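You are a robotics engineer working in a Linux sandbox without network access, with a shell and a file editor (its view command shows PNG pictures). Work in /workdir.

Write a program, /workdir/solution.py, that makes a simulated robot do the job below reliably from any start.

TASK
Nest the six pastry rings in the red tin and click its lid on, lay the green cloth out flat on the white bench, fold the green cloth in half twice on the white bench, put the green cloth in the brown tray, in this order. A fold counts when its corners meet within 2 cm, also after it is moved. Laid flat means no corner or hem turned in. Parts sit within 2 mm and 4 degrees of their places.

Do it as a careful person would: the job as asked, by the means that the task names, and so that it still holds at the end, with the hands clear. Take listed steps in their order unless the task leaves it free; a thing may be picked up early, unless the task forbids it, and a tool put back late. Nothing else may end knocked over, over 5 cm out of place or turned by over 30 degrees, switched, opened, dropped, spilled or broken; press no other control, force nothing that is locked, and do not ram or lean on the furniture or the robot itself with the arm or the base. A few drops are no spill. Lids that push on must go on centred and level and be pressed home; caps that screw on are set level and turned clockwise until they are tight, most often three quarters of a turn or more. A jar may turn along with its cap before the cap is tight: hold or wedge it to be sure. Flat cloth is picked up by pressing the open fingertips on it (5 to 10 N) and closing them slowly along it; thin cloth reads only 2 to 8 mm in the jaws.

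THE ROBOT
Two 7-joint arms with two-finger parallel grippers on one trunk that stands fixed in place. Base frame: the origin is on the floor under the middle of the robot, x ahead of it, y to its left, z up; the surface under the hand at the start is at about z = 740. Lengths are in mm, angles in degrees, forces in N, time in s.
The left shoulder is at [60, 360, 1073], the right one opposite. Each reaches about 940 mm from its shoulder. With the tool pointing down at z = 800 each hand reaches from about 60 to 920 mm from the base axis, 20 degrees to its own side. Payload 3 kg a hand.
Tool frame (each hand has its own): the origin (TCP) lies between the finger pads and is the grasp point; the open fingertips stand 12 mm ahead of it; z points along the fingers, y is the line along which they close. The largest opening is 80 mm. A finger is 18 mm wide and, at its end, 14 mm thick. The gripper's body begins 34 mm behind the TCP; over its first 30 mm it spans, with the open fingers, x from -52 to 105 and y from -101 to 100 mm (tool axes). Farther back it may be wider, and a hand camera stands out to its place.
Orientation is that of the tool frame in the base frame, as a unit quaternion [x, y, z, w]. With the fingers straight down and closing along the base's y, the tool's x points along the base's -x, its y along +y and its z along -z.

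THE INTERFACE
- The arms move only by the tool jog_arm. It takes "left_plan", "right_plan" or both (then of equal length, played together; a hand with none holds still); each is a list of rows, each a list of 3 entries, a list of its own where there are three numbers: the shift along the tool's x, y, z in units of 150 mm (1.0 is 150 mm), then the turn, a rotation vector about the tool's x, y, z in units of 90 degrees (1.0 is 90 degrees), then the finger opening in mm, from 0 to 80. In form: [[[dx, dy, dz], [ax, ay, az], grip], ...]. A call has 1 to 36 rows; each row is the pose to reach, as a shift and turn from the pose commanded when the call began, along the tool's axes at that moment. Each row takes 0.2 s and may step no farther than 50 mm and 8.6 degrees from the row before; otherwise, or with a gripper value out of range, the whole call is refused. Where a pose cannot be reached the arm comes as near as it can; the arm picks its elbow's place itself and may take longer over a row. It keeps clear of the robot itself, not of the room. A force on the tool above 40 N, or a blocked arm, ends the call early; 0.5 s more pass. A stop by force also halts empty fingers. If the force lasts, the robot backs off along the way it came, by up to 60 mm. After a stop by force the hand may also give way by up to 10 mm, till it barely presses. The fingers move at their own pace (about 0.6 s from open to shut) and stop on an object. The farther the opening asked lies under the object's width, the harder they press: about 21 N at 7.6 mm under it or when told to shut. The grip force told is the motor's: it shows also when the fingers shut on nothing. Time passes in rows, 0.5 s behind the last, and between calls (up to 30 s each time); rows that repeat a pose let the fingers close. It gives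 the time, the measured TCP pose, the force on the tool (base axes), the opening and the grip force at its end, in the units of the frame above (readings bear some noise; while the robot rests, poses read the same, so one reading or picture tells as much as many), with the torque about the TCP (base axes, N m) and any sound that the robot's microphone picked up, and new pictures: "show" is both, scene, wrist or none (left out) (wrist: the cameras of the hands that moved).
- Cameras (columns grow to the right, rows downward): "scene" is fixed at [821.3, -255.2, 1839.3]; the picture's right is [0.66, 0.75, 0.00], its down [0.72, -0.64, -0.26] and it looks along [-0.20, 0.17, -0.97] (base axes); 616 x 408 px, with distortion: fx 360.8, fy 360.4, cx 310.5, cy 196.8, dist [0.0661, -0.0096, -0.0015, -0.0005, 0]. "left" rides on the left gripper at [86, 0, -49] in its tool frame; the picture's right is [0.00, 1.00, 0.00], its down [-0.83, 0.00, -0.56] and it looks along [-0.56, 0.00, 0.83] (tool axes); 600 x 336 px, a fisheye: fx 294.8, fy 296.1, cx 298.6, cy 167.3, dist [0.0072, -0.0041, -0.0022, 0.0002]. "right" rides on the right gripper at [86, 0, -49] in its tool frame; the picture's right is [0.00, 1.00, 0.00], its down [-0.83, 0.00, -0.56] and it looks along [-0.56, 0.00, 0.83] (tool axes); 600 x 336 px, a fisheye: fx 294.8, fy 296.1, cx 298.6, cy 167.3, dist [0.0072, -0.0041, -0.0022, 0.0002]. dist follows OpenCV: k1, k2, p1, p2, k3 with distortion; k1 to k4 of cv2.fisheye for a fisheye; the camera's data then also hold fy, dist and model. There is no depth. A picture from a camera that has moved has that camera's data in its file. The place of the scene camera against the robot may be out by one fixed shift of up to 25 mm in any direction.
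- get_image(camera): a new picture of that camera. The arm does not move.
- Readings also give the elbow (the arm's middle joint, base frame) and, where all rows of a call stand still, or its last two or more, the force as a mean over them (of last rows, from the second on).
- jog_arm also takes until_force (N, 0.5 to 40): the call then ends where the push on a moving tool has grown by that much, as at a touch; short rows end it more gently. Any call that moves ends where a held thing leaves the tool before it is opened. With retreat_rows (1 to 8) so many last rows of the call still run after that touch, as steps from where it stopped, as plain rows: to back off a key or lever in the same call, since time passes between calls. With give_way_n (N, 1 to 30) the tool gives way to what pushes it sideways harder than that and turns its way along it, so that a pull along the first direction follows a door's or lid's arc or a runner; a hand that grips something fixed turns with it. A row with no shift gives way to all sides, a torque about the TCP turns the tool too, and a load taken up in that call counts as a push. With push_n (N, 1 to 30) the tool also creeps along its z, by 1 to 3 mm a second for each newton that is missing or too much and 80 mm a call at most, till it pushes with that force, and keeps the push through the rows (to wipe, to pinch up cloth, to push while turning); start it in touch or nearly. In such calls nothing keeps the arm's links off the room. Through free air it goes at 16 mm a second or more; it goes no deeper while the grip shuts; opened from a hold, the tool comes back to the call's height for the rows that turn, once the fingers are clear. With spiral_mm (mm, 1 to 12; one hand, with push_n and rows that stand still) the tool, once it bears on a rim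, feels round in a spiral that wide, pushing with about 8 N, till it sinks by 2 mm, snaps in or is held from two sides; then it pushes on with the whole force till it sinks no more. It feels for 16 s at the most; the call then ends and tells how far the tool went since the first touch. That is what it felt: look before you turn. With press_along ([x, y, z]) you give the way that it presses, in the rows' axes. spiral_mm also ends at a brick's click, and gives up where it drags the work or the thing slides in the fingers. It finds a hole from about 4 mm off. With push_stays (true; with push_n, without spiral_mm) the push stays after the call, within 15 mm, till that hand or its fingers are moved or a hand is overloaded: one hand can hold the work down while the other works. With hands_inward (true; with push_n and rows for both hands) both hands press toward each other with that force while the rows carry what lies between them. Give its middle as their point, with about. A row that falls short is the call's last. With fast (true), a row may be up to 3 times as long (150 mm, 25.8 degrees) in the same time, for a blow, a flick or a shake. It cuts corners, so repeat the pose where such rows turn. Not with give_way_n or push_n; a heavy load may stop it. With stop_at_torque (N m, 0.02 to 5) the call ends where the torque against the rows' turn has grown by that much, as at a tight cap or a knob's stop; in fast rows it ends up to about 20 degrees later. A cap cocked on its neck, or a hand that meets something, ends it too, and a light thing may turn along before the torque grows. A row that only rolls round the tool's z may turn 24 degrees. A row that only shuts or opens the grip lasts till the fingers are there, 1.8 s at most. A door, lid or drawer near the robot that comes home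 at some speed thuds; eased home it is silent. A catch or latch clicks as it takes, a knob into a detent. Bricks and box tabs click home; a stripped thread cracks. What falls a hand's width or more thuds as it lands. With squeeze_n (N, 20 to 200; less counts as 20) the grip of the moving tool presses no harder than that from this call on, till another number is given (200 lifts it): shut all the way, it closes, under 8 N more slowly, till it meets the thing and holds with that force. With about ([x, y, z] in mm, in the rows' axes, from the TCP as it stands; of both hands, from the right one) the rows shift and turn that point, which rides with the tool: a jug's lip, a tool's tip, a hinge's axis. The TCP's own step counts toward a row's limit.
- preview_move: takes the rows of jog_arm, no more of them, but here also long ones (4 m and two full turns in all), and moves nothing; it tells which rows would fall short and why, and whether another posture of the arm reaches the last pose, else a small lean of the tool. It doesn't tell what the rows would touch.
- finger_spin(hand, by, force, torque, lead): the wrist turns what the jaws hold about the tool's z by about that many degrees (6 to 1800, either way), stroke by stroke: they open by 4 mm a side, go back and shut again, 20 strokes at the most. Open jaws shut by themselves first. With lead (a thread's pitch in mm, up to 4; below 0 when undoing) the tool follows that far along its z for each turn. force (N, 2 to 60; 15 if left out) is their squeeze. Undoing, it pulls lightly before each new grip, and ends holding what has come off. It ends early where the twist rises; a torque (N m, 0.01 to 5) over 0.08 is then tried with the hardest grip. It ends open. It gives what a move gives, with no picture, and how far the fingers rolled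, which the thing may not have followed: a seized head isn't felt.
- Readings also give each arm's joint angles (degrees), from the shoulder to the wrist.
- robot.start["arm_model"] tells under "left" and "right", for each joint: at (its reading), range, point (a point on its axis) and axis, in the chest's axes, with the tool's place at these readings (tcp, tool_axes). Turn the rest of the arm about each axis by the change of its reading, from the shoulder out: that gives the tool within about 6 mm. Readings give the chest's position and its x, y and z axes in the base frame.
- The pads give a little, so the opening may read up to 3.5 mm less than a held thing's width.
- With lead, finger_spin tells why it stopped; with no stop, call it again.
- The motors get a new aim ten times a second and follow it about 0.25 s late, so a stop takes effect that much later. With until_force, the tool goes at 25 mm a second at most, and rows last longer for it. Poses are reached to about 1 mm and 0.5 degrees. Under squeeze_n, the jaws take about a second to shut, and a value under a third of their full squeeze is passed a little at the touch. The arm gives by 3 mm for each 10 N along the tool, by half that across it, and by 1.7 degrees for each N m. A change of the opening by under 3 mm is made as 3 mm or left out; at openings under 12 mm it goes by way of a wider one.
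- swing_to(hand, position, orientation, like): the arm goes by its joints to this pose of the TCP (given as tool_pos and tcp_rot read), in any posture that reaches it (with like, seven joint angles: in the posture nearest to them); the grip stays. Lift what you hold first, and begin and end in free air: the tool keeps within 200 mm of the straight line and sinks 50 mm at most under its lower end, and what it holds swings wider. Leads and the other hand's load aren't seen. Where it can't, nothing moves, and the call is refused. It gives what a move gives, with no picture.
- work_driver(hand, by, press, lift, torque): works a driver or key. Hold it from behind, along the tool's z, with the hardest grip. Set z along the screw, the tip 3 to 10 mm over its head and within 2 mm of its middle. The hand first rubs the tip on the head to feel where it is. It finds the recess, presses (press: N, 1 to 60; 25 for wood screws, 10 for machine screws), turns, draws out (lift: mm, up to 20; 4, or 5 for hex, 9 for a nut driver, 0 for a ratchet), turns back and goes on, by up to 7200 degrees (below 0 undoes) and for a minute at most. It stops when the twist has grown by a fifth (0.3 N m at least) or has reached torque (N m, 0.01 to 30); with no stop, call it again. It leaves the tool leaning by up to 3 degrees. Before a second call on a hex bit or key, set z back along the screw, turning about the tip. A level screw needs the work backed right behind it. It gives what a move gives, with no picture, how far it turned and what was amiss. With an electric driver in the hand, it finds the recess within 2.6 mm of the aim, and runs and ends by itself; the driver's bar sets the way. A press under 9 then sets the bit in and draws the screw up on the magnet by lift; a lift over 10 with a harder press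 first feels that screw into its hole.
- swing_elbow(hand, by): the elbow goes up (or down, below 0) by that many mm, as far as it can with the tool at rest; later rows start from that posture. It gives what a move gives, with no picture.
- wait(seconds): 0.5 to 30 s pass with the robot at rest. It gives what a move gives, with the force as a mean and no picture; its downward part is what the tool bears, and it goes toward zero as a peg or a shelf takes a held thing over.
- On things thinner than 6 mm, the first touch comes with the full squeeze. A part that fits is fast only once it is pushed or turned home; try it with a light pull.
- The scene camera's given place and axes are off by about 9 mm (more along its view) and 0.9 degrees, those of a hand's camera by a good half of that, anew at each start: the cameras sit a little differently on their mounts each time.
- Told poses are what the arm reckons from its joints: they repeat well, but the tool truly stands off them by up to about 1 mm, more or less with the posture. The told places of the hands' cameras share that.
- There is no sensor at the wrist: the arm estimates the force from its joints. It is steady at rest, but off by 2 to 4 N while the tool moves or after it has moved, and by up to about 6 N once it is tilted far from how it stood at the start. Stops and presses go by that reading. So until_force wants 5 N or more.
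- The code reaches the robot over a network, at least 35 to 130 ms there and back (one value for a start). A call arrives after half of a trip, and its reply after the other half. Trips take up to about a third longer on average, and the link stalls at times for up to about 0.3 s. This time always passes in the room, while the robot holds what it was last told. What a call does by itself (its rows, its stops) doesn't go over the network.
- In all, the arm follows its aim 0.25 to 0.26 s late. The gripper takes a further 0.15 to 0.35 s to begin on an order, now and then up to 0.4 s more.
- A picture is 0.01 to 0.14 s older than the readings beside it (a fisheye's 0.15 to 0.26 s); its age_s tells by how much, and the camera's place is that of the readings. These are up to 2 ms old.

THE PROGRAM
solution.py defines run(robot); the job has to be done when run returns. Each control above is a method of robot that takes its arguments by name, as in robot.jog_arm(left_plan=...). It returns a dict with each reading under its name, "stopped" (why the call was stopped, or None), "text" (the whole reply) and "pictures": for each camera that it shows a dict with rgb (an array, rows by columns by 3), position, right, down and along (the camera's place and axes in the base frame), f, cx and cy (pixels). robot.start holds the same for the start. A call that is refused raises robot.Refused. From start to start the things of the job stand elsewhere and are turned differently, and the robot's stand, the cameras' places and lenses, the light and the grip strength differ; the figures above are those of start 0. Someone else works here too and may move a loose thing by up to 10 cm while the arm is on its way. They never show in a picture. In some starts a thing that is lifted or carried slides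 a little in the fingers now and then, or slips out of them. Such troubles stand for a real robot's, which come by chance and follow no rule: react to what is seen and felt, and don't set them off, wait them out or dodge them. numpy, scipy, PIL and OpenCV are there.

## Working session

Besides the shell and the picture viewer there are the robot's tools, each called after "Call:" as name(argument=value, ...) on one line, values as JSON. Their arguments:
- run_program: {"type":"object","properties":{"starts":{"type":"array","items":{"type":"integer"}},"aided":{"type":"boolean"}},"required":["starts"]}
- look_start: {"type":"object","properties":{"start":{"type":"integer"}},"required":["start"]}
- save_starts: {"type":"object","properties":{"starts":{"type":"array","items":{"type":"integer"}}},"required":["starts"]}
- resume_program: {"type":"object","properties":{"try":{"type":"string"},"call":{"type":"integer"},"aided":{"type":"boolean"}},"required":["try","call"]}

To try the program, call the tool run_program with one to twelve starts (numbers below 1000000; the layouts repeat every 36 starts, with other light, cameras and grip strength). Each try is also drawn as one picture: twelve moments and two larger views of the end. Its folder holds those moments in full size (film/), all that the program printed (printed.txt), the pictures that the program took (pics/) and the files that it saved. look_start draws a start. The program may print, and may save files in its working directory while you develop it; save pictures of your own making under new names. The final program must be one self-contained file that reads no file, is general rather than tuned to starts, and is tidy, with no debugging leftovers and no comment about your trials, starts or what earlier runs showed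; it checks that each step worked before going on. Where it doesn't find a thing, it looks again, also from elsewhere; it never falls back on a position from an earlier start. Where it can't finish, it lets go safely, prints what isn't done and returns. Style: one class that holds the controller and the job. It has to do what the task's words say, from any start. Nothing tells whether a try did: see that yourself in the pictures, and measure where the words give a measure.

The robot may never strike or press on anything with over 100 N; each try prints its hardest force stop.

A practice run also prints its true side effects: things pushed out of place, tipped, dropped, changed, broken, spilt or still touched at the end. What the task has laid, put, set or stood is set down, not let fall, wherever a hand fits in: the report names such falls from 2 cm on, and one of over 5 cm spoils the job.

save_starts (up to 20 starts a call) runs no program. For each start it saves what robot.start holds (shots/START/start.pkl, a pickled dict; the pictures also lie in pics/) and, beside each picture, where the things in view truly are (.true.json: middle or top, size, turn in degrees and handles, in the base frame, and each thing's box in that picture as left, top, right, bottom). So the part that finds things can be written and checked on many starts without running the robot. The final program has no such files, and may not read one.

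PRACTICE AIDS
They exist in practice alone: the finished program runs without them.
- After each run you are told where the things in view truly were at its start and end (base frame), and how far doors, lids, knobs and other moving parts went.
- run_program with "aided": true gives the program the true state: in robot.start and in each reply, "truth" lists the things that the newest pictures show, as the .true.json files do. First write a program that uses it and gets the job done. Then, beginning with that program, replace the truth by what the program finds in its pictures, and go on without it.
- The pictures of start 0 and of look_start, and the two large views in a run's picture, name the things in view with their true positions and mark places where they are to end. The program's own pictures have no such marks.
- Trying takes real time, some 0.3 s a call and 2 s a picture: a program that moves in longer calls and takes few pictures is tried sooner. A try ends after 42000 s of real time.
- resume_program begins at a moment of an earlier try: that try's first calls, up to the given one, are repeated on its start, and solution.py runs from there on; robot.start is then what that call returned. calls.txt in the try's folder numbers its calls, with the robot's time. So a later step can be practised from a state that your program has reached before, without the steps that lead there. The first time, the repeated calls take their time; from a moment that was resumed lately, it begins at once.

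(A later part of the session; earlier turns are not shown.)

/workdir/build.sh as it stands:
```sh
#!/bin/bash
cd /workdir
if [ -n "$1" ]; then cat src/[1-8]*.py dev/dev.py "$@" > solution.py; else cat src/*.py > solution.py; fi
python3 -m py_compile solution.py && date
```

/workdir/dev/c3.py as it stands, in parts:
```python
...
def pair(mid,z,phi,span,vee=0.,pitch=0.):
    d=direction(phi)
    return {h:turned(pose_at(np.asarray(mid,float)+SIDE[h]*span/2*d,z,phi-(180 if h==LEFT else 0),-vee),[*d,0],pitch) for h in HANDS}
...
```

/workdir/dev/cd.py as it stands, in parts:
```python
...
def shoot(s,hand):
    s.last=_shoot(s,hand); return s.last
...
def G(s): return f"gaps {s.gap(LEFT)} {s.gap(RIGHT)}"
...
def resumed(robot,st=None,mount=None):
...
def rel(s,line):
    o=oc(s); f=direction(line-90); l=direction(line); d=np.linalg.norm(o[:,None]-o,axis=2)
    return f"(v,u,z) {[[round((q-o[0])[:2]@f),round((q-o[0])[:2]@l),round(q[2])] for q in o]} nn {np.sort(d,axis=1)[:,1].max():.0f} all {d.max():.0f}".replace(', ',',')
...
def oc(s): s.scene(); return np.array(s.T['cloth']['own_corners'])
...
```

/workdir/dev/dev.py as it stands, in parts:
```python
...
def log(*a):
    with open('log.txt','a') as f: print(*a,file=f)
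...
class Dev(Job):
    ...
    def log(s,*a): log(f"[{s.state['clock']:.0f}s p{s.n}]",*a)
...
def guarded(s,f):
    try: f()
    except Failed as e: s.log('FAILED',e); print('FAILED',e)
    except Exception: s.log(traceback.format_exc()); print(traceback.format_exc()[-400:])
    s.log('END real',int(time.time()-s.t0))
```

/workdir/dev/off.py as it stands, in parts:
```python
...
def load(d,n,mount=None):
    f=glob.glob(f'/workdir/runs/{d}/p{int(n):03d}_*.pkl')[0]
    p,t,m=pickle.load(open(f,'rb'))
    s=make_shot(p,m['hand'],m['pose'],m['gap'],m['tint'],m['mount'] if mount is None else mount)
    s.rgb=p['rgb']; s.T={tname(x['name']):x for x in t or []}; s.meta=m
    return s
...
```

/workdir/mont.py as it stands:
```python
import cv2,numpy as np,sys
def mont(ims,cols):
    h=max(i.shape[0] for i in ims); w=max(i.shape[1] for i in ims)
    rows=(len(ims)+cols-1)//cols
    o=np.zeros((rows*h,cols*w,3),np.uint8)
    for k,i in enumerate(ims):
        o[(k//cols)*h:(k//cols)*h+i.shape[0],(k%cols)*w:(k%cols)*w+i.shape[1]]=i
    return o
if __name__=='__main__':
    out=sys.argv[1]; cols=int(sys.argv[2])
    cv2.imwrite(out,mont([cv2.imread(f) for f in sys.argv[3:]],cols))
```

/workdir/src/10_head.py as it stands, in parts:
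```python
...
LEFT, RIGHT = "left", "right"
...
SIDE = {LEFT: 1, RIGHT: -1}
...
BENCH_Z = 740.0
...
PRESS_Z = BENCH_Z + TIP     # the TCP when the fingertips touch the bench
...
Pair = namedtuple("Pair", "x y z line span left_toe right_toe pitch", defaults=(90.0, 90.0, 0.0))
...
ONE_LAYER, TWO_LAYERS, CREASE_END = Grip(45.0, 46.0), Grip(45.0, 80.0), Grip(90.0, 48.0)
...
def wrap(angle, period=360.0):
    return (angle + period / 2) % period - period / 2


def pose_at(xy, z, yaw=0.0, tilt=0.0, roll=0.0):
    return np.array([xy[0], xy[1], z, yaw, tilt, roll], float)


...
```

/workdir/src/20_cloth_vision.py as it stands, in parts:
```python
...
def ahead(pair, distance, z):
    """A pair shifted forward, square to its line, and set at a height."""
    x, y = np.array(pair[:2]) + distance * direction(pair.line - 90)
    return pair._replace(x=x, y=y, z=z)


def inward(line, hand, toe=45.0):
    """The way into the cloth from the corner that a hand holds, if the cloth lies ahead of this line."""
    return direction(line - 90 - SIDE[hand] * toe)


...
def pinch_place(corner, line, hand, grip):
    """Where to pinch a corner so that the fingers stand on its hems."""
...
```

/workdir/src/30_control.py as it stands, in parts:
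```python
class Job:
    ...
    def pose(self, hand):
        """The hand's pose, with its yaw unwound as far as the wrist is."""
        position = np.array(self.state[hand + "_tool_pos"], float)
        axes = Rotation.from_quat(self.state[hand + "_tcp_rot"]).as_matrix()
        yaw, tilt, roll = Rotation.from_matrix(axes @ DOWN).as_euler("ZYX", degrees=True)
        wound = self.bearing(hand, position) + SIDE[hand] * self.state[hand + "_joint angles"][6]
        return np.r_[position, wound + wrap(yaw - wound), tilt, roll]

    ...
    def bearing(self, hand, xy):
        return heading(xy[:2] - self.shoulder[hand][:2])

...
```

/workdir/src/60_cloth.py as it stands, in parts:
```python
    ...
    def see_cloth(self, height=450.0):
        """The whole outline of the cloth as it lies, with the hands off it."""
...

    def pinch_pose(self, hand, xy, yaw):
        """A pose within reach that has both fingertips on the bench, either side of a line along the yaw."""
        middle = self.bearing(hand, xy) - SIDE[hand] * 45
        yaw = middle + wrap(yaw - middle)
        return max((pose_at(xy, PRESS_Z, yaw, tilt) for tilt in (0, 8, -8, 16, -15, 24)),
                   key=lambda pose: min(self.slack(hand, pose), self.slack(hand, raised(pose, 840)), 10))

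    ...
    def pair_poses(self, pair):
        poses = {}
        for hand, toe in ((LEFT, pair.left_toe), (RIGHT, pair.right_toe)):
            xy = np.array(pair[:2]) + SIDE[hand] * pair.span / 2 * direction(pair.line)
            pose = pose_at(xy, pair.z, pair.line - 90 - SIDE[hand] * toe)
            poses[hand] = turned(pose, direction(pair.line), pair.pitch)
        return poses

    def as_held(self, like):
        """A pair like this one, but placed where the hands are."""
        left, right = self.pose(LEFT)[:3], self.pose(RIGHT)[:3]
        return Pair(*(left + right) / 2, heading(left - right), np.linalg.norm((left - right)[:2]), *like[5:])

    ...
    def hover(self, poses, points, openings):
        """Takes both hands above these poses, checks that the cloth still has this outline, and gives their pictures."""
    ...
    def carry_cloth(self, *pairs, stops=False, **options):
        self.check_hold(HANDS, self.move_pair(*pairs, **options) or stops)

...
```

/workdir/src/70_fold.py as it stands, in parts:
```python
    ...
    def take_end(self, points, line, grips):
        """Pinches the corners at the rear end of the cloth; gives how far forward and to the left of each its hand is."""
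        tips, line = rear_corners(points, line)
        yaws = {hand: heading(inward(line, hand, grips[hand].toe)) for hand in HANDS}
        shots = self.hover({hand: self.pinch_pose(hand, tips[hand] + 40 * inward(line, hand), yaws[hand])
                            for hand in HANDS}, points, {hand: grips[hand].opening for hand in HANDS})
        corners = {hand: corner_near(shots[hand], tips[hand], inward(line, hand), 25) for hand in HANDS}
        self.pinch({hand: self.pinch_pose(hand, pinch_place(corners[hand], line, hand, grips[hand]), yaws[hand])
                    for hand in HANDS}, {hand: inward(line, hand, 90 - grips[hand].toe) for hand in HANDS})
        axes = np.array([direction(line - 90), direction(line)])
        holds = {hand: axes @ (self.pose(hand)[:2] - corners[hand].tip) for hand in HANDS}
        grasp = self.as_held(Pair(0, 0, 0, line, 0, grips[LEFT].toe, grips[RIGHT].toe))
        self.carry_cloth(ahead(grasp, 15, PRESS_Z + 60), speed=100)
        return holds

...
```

View /workdir/view/a.png

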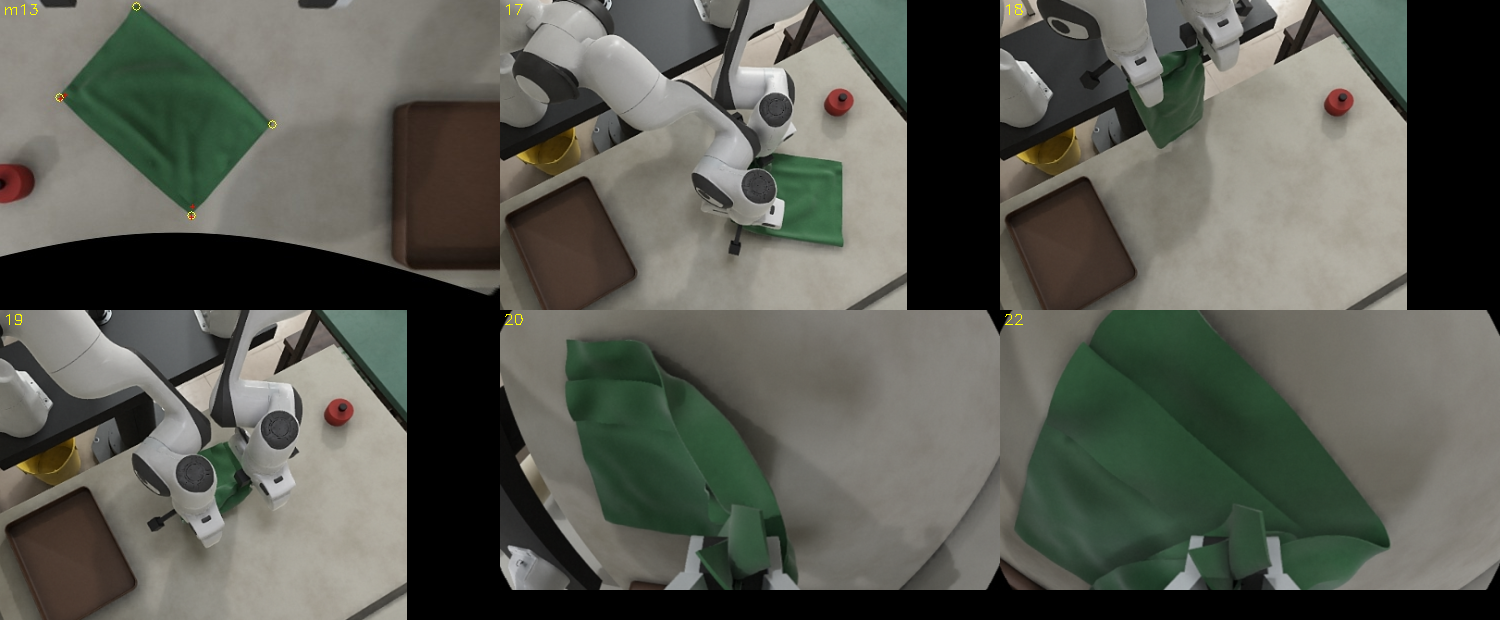

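```bash
cd /workdir
python3 - <<'E'
import re
p='src/60_cloth.py'; s=open(p).read()
s=s.replace('''    def pinch_pose(self, hand, xy, yaw):
        """A pose within reach that has both fingertips on the bench, either side of a line along the yaw."""
        middle = self.bearing(hand, xy) - SIDE[hand] * 45
        yaw = middle + wrap(yaw - middle)
        return max((pose_at(xy, PRESS_Z, yaw, tilt) for tilt in (0, 8, -8, 16, -15, 24)),''','''    def pinch_pose(self, hand, xy, yaw, best_tilt=0.0):
        """A pose within reach that has both fingertips on the bench, either side of a line along the yaw."""
        middle = self.bearing(hand, xy) - SIDE[hand] * 45
        yaw = middle + wrap(yaw - middle)
        return max((pose_at(xy, PRESS_Z, yaw, tilt) for tilt in (best_tilt, 0, 8, -8, 16, -15, 24)),''')
s=s.replace("pose = pose_at(xy, pair.z, pair.line - 90 - SIDE[hand] * toe)","pose = pose_at(xy, pair.z, pair.line - 90 - SIDE[hand] * toe, splay(pair.span))")
open(p,'w').write(s)
p='src/20_cloth_vision.py'; s=open(p).read()
s=s.replace('''def inward(line, hand, toe=45.0):''','''def splay(span):
    """The tilt that keeps the wrists apart when the hands are this close."""
    return float(np.clip((span - 260) / 5, -12, 0))


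def inward(line, hand, toe=45.0):''')
open(p,'w').write(s)
p='src/70_fold.py'; s=open(p).read()
s=s.replace('''        shots = self.hover({hand: self.pinch_pose(hand, tips[hand] + 40 * inward(line, hand), yaws[hand])''','''        tilt = splay(np.linalg.norm(tips[LEFT] - tips[RIGHT]) - 70)
        shots = self.hover({hand: self.pinch_pose(hand, tips[hand] + 40 * inward(line, hand), yaws[hand], tilt)''')
s=s.replace("pinch_place(corners[hand], line, hand, grips[hand]), yaws[hand])","pinch_place(corners[hand], line, hand, grips[hand]), yaws[hand], tilt)")
open(p,'w').write(s)
E
cat > dev/c6.py <<'E'
def ends(s,tag):
    o=oc(s); h=s.pose(LEFT)[:3]; r=s.pose(RIGHT)[:3]
    s.log(tag,G(s),'L',h,'free',(o[0]-h).round(),(o[3]-h).round(),'held',(o[1]-h).round(),(o[2]-h).round())
def land(s,hem,hang,half=175,side=0):
    s.carry_cloth(ahead(hem,-60,BENCH_Z+hang+45),speed=170,dwell=5); ends(s,'  hang')
    sh=lambda p,d:p._replace(y=p.y+d)
    s.carry_cloth(sh(ahead(hem,-60,BENCH_Z+hang+22),side),ahead(hem,105,BENCH_Z+hang-45),ahead(hem,half+25,BENCH_Z+hang-half+35),speed=120,dwell=3)
    ends(s,'  landed'); s.shoot(LEFT)
    s.carry_cloth(ahead(hem,100,BENCH_Z+hang+45),speed=170)
def exp(s):
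    pts=s.see_cloth(); s.log('fold1',rel(s,45))
    holds=s.take_end(pts,135.,{LEFT:TWO_LAYERS,RIGHT:CREASE_END})
    hem=Pair(440.,0.,0.,90.,0.,45.,90.); hem=hem._replace(span=s.as_held(hem).span); hang=292
    for toe,dsp in ((45,0),(70,0),(90,0),(115,0),(90,6),(90,-25)):
        s.carry_cloth(ahead(hem._replace(left_toe=toe,span=hem.span+dsp),-60,BENCH_Z+hang+45),speed=170,dwell=8); ends(s,f'toe {toe} span {dsp}')
    for toe in (90,110,70):
        s.log('LAND',toe); land(s,hem._replace(left_toe=toe),hang)
def run(robot):
    s=resumed(robot,27); guarded(s,lambda:exp(s))
E
./build.sh dev/cd.py dev/c6.py
```

```text
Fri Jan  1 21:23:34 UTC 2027
```

Call:
resume_program(try="059_start27", call=421, aided=true)

```text
start 27: the program ran to its end; ended at 850 s after 44 calls; force stops 0; side effects: dough cloth is still touched; picture: runs/065_start27/film.png
truly, at the start (base frame, mm): red tin middle [520.0, 266.0, 750.0], turned -20.0 degrees; purple pastry ring middle [623.0, 287.0, 755.0], turned 5.0 degrees; green pastry ring middle [376.0, 263.0, 755.0], turned -68.0 degrees; yellow pastry ring middle [446.0, 399.0, 755.0], turned -130.0 degrees; orange pastry ring middle [666.0, 416.0, 755.0], turned 42.0 degrees; pink pastry ring middle [537.0, 479.0, 755.0], turned 57.0 degrees; teal pastry ring middle [602.0, 146.0, 755.0], turned 48.0 degrees; red tin lid middle [747.0, 204.0, 764.0], turned -171.0 degrees; green cloth middle [585.0, -75.0, 760.0], its own corners [[497.0, 20.0, 741.0], [618.0, -23.0, 741.0], [642.0, -65.0, 760.0], [501.0, -171.0, 742.0]], 22% lying open; white bench top [660.0, -10.0, 740.0], turned -90.0 degrees; shift tray top [520.0, -410.0, 744.0], turned -90.0 degrees; brown tray middle [520.0, -410.0, 755.0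], turned -90.0 degrees
truly, at the end (base frame, mm): red tin middle [523.0, 465.0, 750.0], turned -26.0 degrees; red tin lid middle [523.0, 465.0, 774.0], turned -176.0 degrees; green cloth middle [553.0, 13.0, 934.0], its own corners [[564.0, 120.0, 779.0], [533.0, 118.0, 1057.0], [530.0, 109.0, 1100.0], [607.0, 105.0, 785.0]], 8% lying open; white bench top [660.0, -10.0, 740.0], turned -90.0 degrees; shift tray top [520.0, -410.0, 744.0], turned -90.0 degrees
```

```bash
cd /workdir && cut -c1-230 runs/065_start27/log.txt; ls runs/065_start27/*left.pkl
```

```text
[779s p2] cloth_outline area 89 (606,-26 a89 b3) (849,246 a86 b4) (670,400 a97 b6) (428,137 a93 b2)
      mid [638.2 189.2] ax 48 L [363.6 357.8] B [235.9 241.4] rough 10 blunt 4
      own [[660,401,742],[424,137,741],[440,137,747],[668,397,752]] nn 17 all 357 open 0.51 top 756
[779s p3] fold1 (v,u,z) [[0,0,742],[20,-354,741],[31,-342,747],[8,3,752]] nn 17 all 357
   corner p4 left [426.1 137.9] moved [-1.8  1.1] true-seen [-2.1 -0.9] z741 a93
   corner p5 right [604.2 -24.8] moved [-2.2  0.9] true-seen [-164.2  161.8] z747 a88
[799s p5] pinch left [509.4 142.5 756.3   2.4 -12.1  -0.1] Fz 6 gap 5.3 right [631.2  26.7 756.2 137.8 -11.8  -0.4] Fz 6 gap 3.1
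[800s p5] take_end [ 59.5 -58.5] [56.2 14.7] gaps 5.1 3.1
[805s p6] toe 45 span 0 gaps 5.1 3.1 L [ 380.2   83.6 1077.4] free [  -9.   19. -297.] [  19.   43. -288.] held [-25.  24. -16.] [-21.  16.  23.]
[808s p7] toe 70 span 0 gaps 5.1 3.1 L [ 380.2   84.1 1077.2] free [  -6.   12. -299.] [  17.   34. -289.] held [-12.  33. -16.] [-13.  24.  22.]
[811s p8] toe 90 span 0 gaps 5.1 3.1 L [ 380.    84.1 1076.9] free [ -11.   13. -299.] [  17.   28. -289.] held [  4.  32. -23.] [-4. 28. 21.]
[814s p9] toe 115 span 0 gaps 5.1 3.1 L [ 379.5   84.3 1076.9] free [   2.   13. -294.] [  24.   29. -281.] held [ 18.  22. -27.] [ 6. 28. 20.]
[817s p10] toe 90 span 6 gaps 5.1 3.1 L [ 380.1   87.7 1077. ] free [ -13.   14. -298.] [  19.   27. -288.] held [  7.  28. -27.] [-7. 27. 20.]
[820s p11] toe 90 span -25 gaps 4.8 3.1 L [ 380.4   72.  1077.1] free [  -8.   15. -299.] [  25.   31. -289.] held [  7.  29. -26.] [-6. 27. 20.]
[820s p11] LAND 90
[822s p12]   hang gaps 4.8 3.1 L [ 379.9   83.8 1076.7] free [ -12.   18. -299.] [  28.   35. -288.] held [  6.  29. -27.] [-7. 27. 20.]
[826s p13]   landed gaps 4.8 3.1 L [640.4  85.6 893.5] free [-145.   54. -150.] [-113.   31. -152.] held [  6.  29. -26.] [-8. 28. 20.]
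[829s p14] LAND 110
[833s p15]   hang gaps 4.8 3.1 L [ 380.2   85.  1077.1] free [  -8.   29. -294.] [  27.   30. -288.] held [ 18.  26. -25.] [ 4. 29. 20.]
[837s p16]   landed gaps 4.8 3.1 L [640.1  84.4 892. ] free [-173.   52. -146.] [-151.   19. -151.] held [ 17.  26. -25.] [ 3. 29. 19.]
[840s p17] LAND 70
[842s p18]   hang gaps 4.8 3.1 L [ 380.3   84.6 1077.1] free [ -13.   28. -298.] [  29.   27. -295.] held [ -7.  34. -20.] [-10.  24.  23.]
[847s p19]   landed gaps 4.8 3.1 L [639.6  84.8 891.3] free [-175.   59. -147.] [-158.   29. -150.] held [ -8.  34. -20.] [-10.  25.  23.]
[850s p20] END real 325
runs/065_start27/p002_left.pkl
runs/065_start27/p004_left.pkl
runs/065_start27/p014_left.pkl
runs/065_start27/p017_left.pkl
runs/065_start27/p020_left.pkl
```

```bash
cd /workdir && python3 - <<'E'
import pickle,cv2,glob,numpy as np
from mont import mont
ims=[]
for n in (8,13,14,16,17,20):
    f=glob.glob(f'runs/065_start27/p{n:03d}_*.pkl')[0]; im=np.ascontiguousarray(pickle.load(open(f,'rb'))[0]['rgb'][...,::-1])
    im=cv2.resize(im[60:228,170:470],(600,336),interpolation=cv2.INTER_CUBIC) if 'scene' in f else im
    im=np.ascontiguousarray(np.clip(im*1.5,0,255).astype(np.uint8)); cv2.putText(im,str(n),(3,14),0,.5,(0,255,255),1); ims.append(im)
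cv2.imwrite('view/a.png',mont(ims,3))
E
```

```text
(no output)
```

View /workdir/view/a.png

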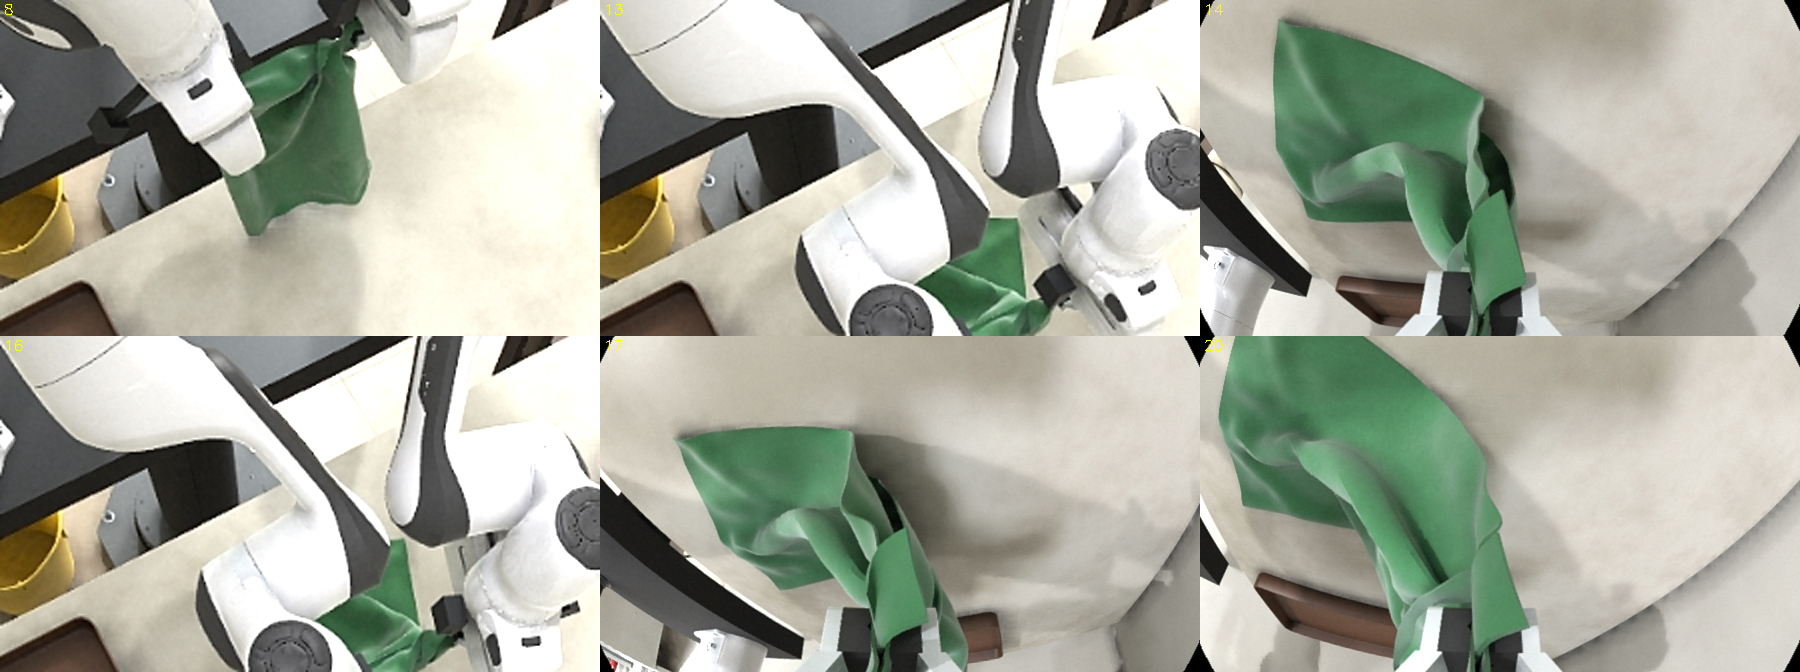

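```bash
cd /workdir
for r in 039 043 056; do echo == $r; grep -v "^      mid\|cloth_outline" runs/${r}_start27/log.txt | cut -c1-220 | tail -22; done
```

```text
== 039
      own [[598,315,742],[414,18,741],[404,10,744],[585,316,743]] nn 13 all 361 open 0.52 top 753
      own [[598,315,742],[414,18,741],[404,10,744],[585,316,743]] nn 13 all 361 open 0.52 top 753
[688s p5]   ! stopped in row 12 (right hand): the held thing left the tool; the commanded pose is now the measured one
[688s p5] pinch left [511.4 149.7 756.1 -31.   -0.1   0.1] Fz 3 gap 6.4 right [696.3  42.4 754.9 149.1  -0.3  -0.2] Fz 2 gap 7.9
[691s p5] pinch left [511.8 149.3 755.7 -31.1  -0.2   0.3] Fz 12 gap 3.7 right [697.5  43.2 754.  149.1  -0.2  -0.3] Fz 12 gap 3.5
[691s p6] pinched gaps 3.7 3.5 own [[594,294,743],[428,32,741],[422,33,743],[569,286,744]] nn 26 all 313 open 0.43 top 773
[693s p8]   carry [602.5  96.1 812.  149.1 215. ] gaps 3.7 3.5 own [[590,277,743],[435,52,741],[429,52,745],[565,270,742]] nn 26 all 277 open 0.38 top 823 [0,22,21,136,-19,23,7] [10,62,33,69,-34,58,-101]
[696s p11]   carry [602.5  96.1 955.  149.1 215. ] gaps 3.7 3.5 own [[521,155,766],[502,157,792],[489,148,793],[504,176,796]] nn 32 all 42 open 0.06 top 971 [-5,0,29,136,0,42,-5] [8,50,37,68,-29,70,-103]
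[698s p13]   carry [602.5  96.1 955.  149.1 216.2] gaps 3.7 3.5 own [[523,156,766],[504,159,792],[491,150,793],[505,176,796]] nn 32 all 42 open 0.06 top 972 [-5,0,29,136,-1,42,-5] [8,49,37,69,-29,69,-103]
[699s p14]   carry [602.5  96.1 955.  149.1 227. ] gaps 3.7 3.5 own [[520,153,767],[501,157,793],[488,149,794],[501,172,797]] nn 32 all 42 open 0.06 top 971 [-5,0,29,137,0,42,-5] [8,50,37,69,-29,69,-103]
[699s p14] stretch 219 gaps 3.7 3.5 F [ 2.9 -0.8 -0.6] [-1.8  0.7 -0.3]
[703s p15]   carry [375.   90.  955.   90.  216.7] gaps 3.7 3.5 own [[388,190,766],[380,209,792],[366,215,793],[395,215,796]] nn 33 all 43 open 0.06 top 971 [8,-24,20,161,12,42,-71] [0,-5,46,142,6,41,-47]
[707s p16]   carry [640.   90.  762.   90.  216.7] gaps 3.7 3.5 own [[465,192,741],[489,212,741],[486,216,745],[501,217,742]] nn 31 all 44 open 0.25 top 778 [1,46,14,95,-7,58,-72] [6,61,30,75,-19,67,-52]
[707s p16] lay gaps 3.7 3.5 [641.  196.8 763.8 -90.6  -0.1 -19.9] [638.9 -20.2 763.2  89.8   0.3  19.8]
[709s p18]   carry [670.   90.  762.   90.  216.7] gaps 4.0 3.5 own [[494,191,741],[517,211,741],[515,216,745],[528,217,742]] nn 30 all 43 open 0.25 top 777 [2,51,13,86,-7,63,-72] [9,67,29,61,-18,74,-55]
[710s p19]   carry [700.   90.  762.   90.  216.7] gaps 4.0 3.5 own [[523,191,741],[546,211,741],[545,216,745],[557,217,742]] nn 30 all 43 open 0.25 top 779 [3,56,13,77,-7,67,-72] [7,66,29,64,-20,64,-57]
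[721s p20] released gaps 26.0 26.4 own [[524,191,741],[547,212,741],[545,216,746],[558,217,742]] nn 31 all 43 open 0.27 top 762
      own [[524,191,741],[547,212,741],[545,216,746],[558,217,742]] nn 31 all 43 open 0.27 top 762
      own [[524,191,741],[547,212,741],[545,216,746],[558,217,742]] nn 31 all 43 open 0.27 top 762
[732s p22] END real 238
== 043
      own [[598,315,742],[414,18,741],[404,10,744],[585,316,743]] nn 13 all 361 open 0.52 top 753
      own [[598,315,742],[414,18,741],[404,10,744],[585,316,743]] nn 13 all 361 open 0.52 top 753
[688s p3] pinch left [471.2  77.1 755.6 -31.3  -0.4  -0.1] Fz 11 gap 11.9 right [650.3 -28.1 754.7 148.8  -0.1   0.1] Fz 12 gap 4.4
[688s p5] pinched gaps 11.9 4.4 p4 own [[598,310,742],[443,64,741],[437,63,742],[584,310,743]] nn 14 all 295 open 0.42 top 769
[690s p7]   carry [568.3  37.4 812.  149.6 207.7] gaps 4.2 4.2 own [[598,311,742],[458,93,769],[449,86,778],[584,311,744]] nn 15 all 272 open 0.38 top 823 [1,23,27,135,-26,25,20] [2,51,33,91,-35,48,-99]
[694s p10]   carry [ 626.6  136.6 1051.   149.6  207.7] gaps 4.2 4.2 own [[537,192,758],[516,190,1012],[507,182,1021],[532,212,771]] nn 24 all 265 open 0.06 top 1066 [-13,-6,32,128,4,57,-14] [8,44,38,69,-30,59,-102]
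[698s p12]   carry [ 375.    90.  1051.    90.   207.7] gaps 4.2 4.2 own [[369,200,757],[366,213,1011],[355,217,1019],[382,214,770]] nn 23 all 263 open 0.05 top 1065 [4,-35,22,153,14,60,-74] [0,-17,45,135,14,58,-53]
[702s p13]   carry [630.   90.  856.   90.  207.7] gaps 4.2 4.2 own [[406,199,742],[620,212,817],[610,216,826],[423,212,741]] nn 21 all 227 open 0.33 top 871 [-2,27,19,117,-14,37,-63] [3,41,31,98,-27,48,-42]
[704s p14]   carry [585.   90.  835.   90.  207.7] gaps 4.2 4.2 own [[406,199,742],[575,213,797],[565,217,805],[422,212,741]] nn 21 all 178 open 0.29 top 851 [-3,24,19,126,-15,31,-62] [3,38,31,108,-28,41,-38]
[704s p17] end Pair(x=np.float64(508.0), y=np.float64(79.64451145943227), z=0.0, line=90.0, span=np.float64(207.71097708113547), toe=90.0, splay=0.0, pitch=0.0)
[707s p18]   carry [486.   79.6 802.   90.  207.7] gaps 4.2 4.2 own [[406,199,742],[468,203,765],[461,207,773],[422,212,741]] nn 21 all 66 open 0.24 top 815 [-5,23,24,134,-7,38,-64] [-1,37,37,118,-19,45,-41]
[710s p20]   carry [508.   79.6 772.   90.  207.7] gaps 3.7 4.2 own [[409,202,741],[481,203,750],[477,204,760],[425,215,741]] nn 21 all 73 open 0.24 top 787 [0,26,18,135,-16,24,-57] [4,38,30,118,-28,34,-35]
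[712s p23] down [508.1 182.5 765.3 -90.2  -0.4   0.2] gaps 3.7 4.2 p22 own [[413,207,741],[481,203,745],[478,202,754],[430,220,741]] nn 21 all 68 open 0.24 top 780
[716s p25] half [489.4 184.1 757.3 -90.2   0.2   0.4] gaps 43.8 44.0 p24 own [[408,207,741],[466,198,743],[442,202,744],[426,221,742]] nn 24 all 59 open 0.24 top 777
[720s p27] open [471.3 183.5 757.  -89.9   0.4   0.4] gaps 79.4 79.6 p26 own [[398,207,741],[458,198,744],[406,201,743],[418,221,742]] nn 46 all 61 open 0.25 top 774
[722s p30] released gaps 79.4 79.9 p29 own [[399,208,741],[457,199,744],[406,201,746],[418,221,741]] nn 45 all 59 open 0.25 top 775
      own [[399,208,741],[457,199,744],[406,201,746],[418,221,741]] nn 45 all 59 open 0.25 top 775
      own [[399,208,741],[457,199,744],[406,201,746],[418,221,741]] nn 45 all 59 open 0.25 top 775
[732s p32] END real 439
== 056
[782s p18]   carry [465.8  72.5 955.  120.  233.7] gaps 2.2 2.6 own [[432,166,767],[414,185,793],[417,125,778],[449,152,781]] nn 42 all 62 open 0.08 top 961 [6,-17,22,155,9,40,-38] [-1,15,38,121,-13,47,-75]
[786s p19]   carry [665.  187.5 762.  120.  233.7] gaps 2.2 2.6 own [[471,184,741],[476,218,741],[481,160,746],[497,173,741]] nn 34 all 58 open 0.26 top 776 [-3,33,9,124,-13,22,-43] [18,66,21,67,-31,34,-70]
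[786s p19] lay gaps 2.2 2.6 [607.2 287.6 762.9 -60.    0.1   0.1] [722.6  87.6 762.8 120.2  -1.4 -16. ]
[788s p20]   carry [665.  187.5 759.  120.  233.7] gaps 2.2 2.6 own [[471,183,741],[476,218,741],[482,159,746],[497,173,741]] nn 35 all 60 open 0.26 top 773 [-3,33,9,124,-13,22,-43] [19,67,21,67,-31,34,-70]
[792s p20] fold_second 
      own [[471,184,741],[476,218,741],[481,161,746],[497,173,741]] nn 34 all 57 open 0.27 top 773
[800s p22] MARK fold2 (v,u,z) [[0,0,741],[21,27,741],[-3,-25,746],[17,-23,741]] nn 34 all 57
[806s p23] find_tray mid [ 518.3 -412.5] ax -0 L [319.1 315.8] B [247.9 248.6] rough 6 blunt 10 true [520.0, -410.0, 755.0]
[822s p24] find_tray mid [ 539.5 -218.3] ax -60 L [316.  317.8] B [247.9 246.8] rough 6 blunt 9 true [541.0, -216.0, 755.0]
[822s p24] slide_tray 
      own [[471,184,741],[476,218,741],[481,161,746],[497,173,741]] nn 34 all 57 open 0.27 top 773
[838s p28]   carry [665.  187.5 786.  120.  233.7] gaps 33.7 33.7 own [[471,184,741],[476,218,741],[481,161,746],[497,173,741]] nn 34 all 57 open 0.27 top 773 [-3,30,9,125,-11,24,-44] [24,66,15,59,-18,48,-78]
[840s p29]   carry [665.  187.5 759.  120.  233.7] gaps 33.7 33.4 own [[471,184,741],[476,218,741],[481,161,746],[497,173,741]] nn 34 all 57 open 0.27 top 775 [-2,34,8,124,-12,22,-43] [24,65,13,68,-20,33,-75]
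[845s p30]   carry [647.6 177.5 802.  120.  233.7] gaps 2.0 3.3 own [[475,177,741],[477,211,741],[486,153,748],[501,168,741]] nn 34 all 59 open 0.24 top 805 [-3,26,10,129,-11,25,-43] [23,59,15,69,-18,45,-77]
[848s p31]   carry [578.3 137.5 970.  120.  233.7] gaps 2.0 3.3 own [[508,213,779],[502,229,808],[520,191,791],[537,208,790]] nn 34 all 45 open 0.07 top 972 [-3,-4,17,139,1,44,-46] [17,33,20,87,-13,60,-78]
[852s p32]   carry [ 447.  -272.2  959.   120.2  233.7] gaps 2.0 3.3 own [[403,-183,766],[390,-171,796],[407,-211,779],[425,-193,779]] nn 35 all 47 open 0.07 top 963 [26,24,34,108,-17,53,9] [-10,-7,8,145,1,41,-123]
[855s p33]   carry [ 612.9 -175.5  766.   120.2  233.7] gaps 2.0 3.3 own [[415,-177,749],[426,-150,745],[428,-201,754],[440,-186,745]] nn 29 all 52 open 0.26 top 772 [21,48,22,98,-26,38,-2] [0,40,7,110,-9,30,-106]
[855s p33] lay gaps 2.0 3.3 [554.3 -75.8 765.4 -60.    0.1   0.1] [ 671.1 -276.9  766.3  120.    -0.1    0.2]
[865s p33] stow 
[865s p34] MARK stowed (v,u,z) [[0,0,749],[22,18,745],[0,-26,754],[17,-20,745]] nn 29 all 50
      own [[424,-171,749],[434,-144,745],[437,-193,754],[449,-180,745]] nn 29 all 50 open 0.27 top 774
[874s p35] END real 747
```

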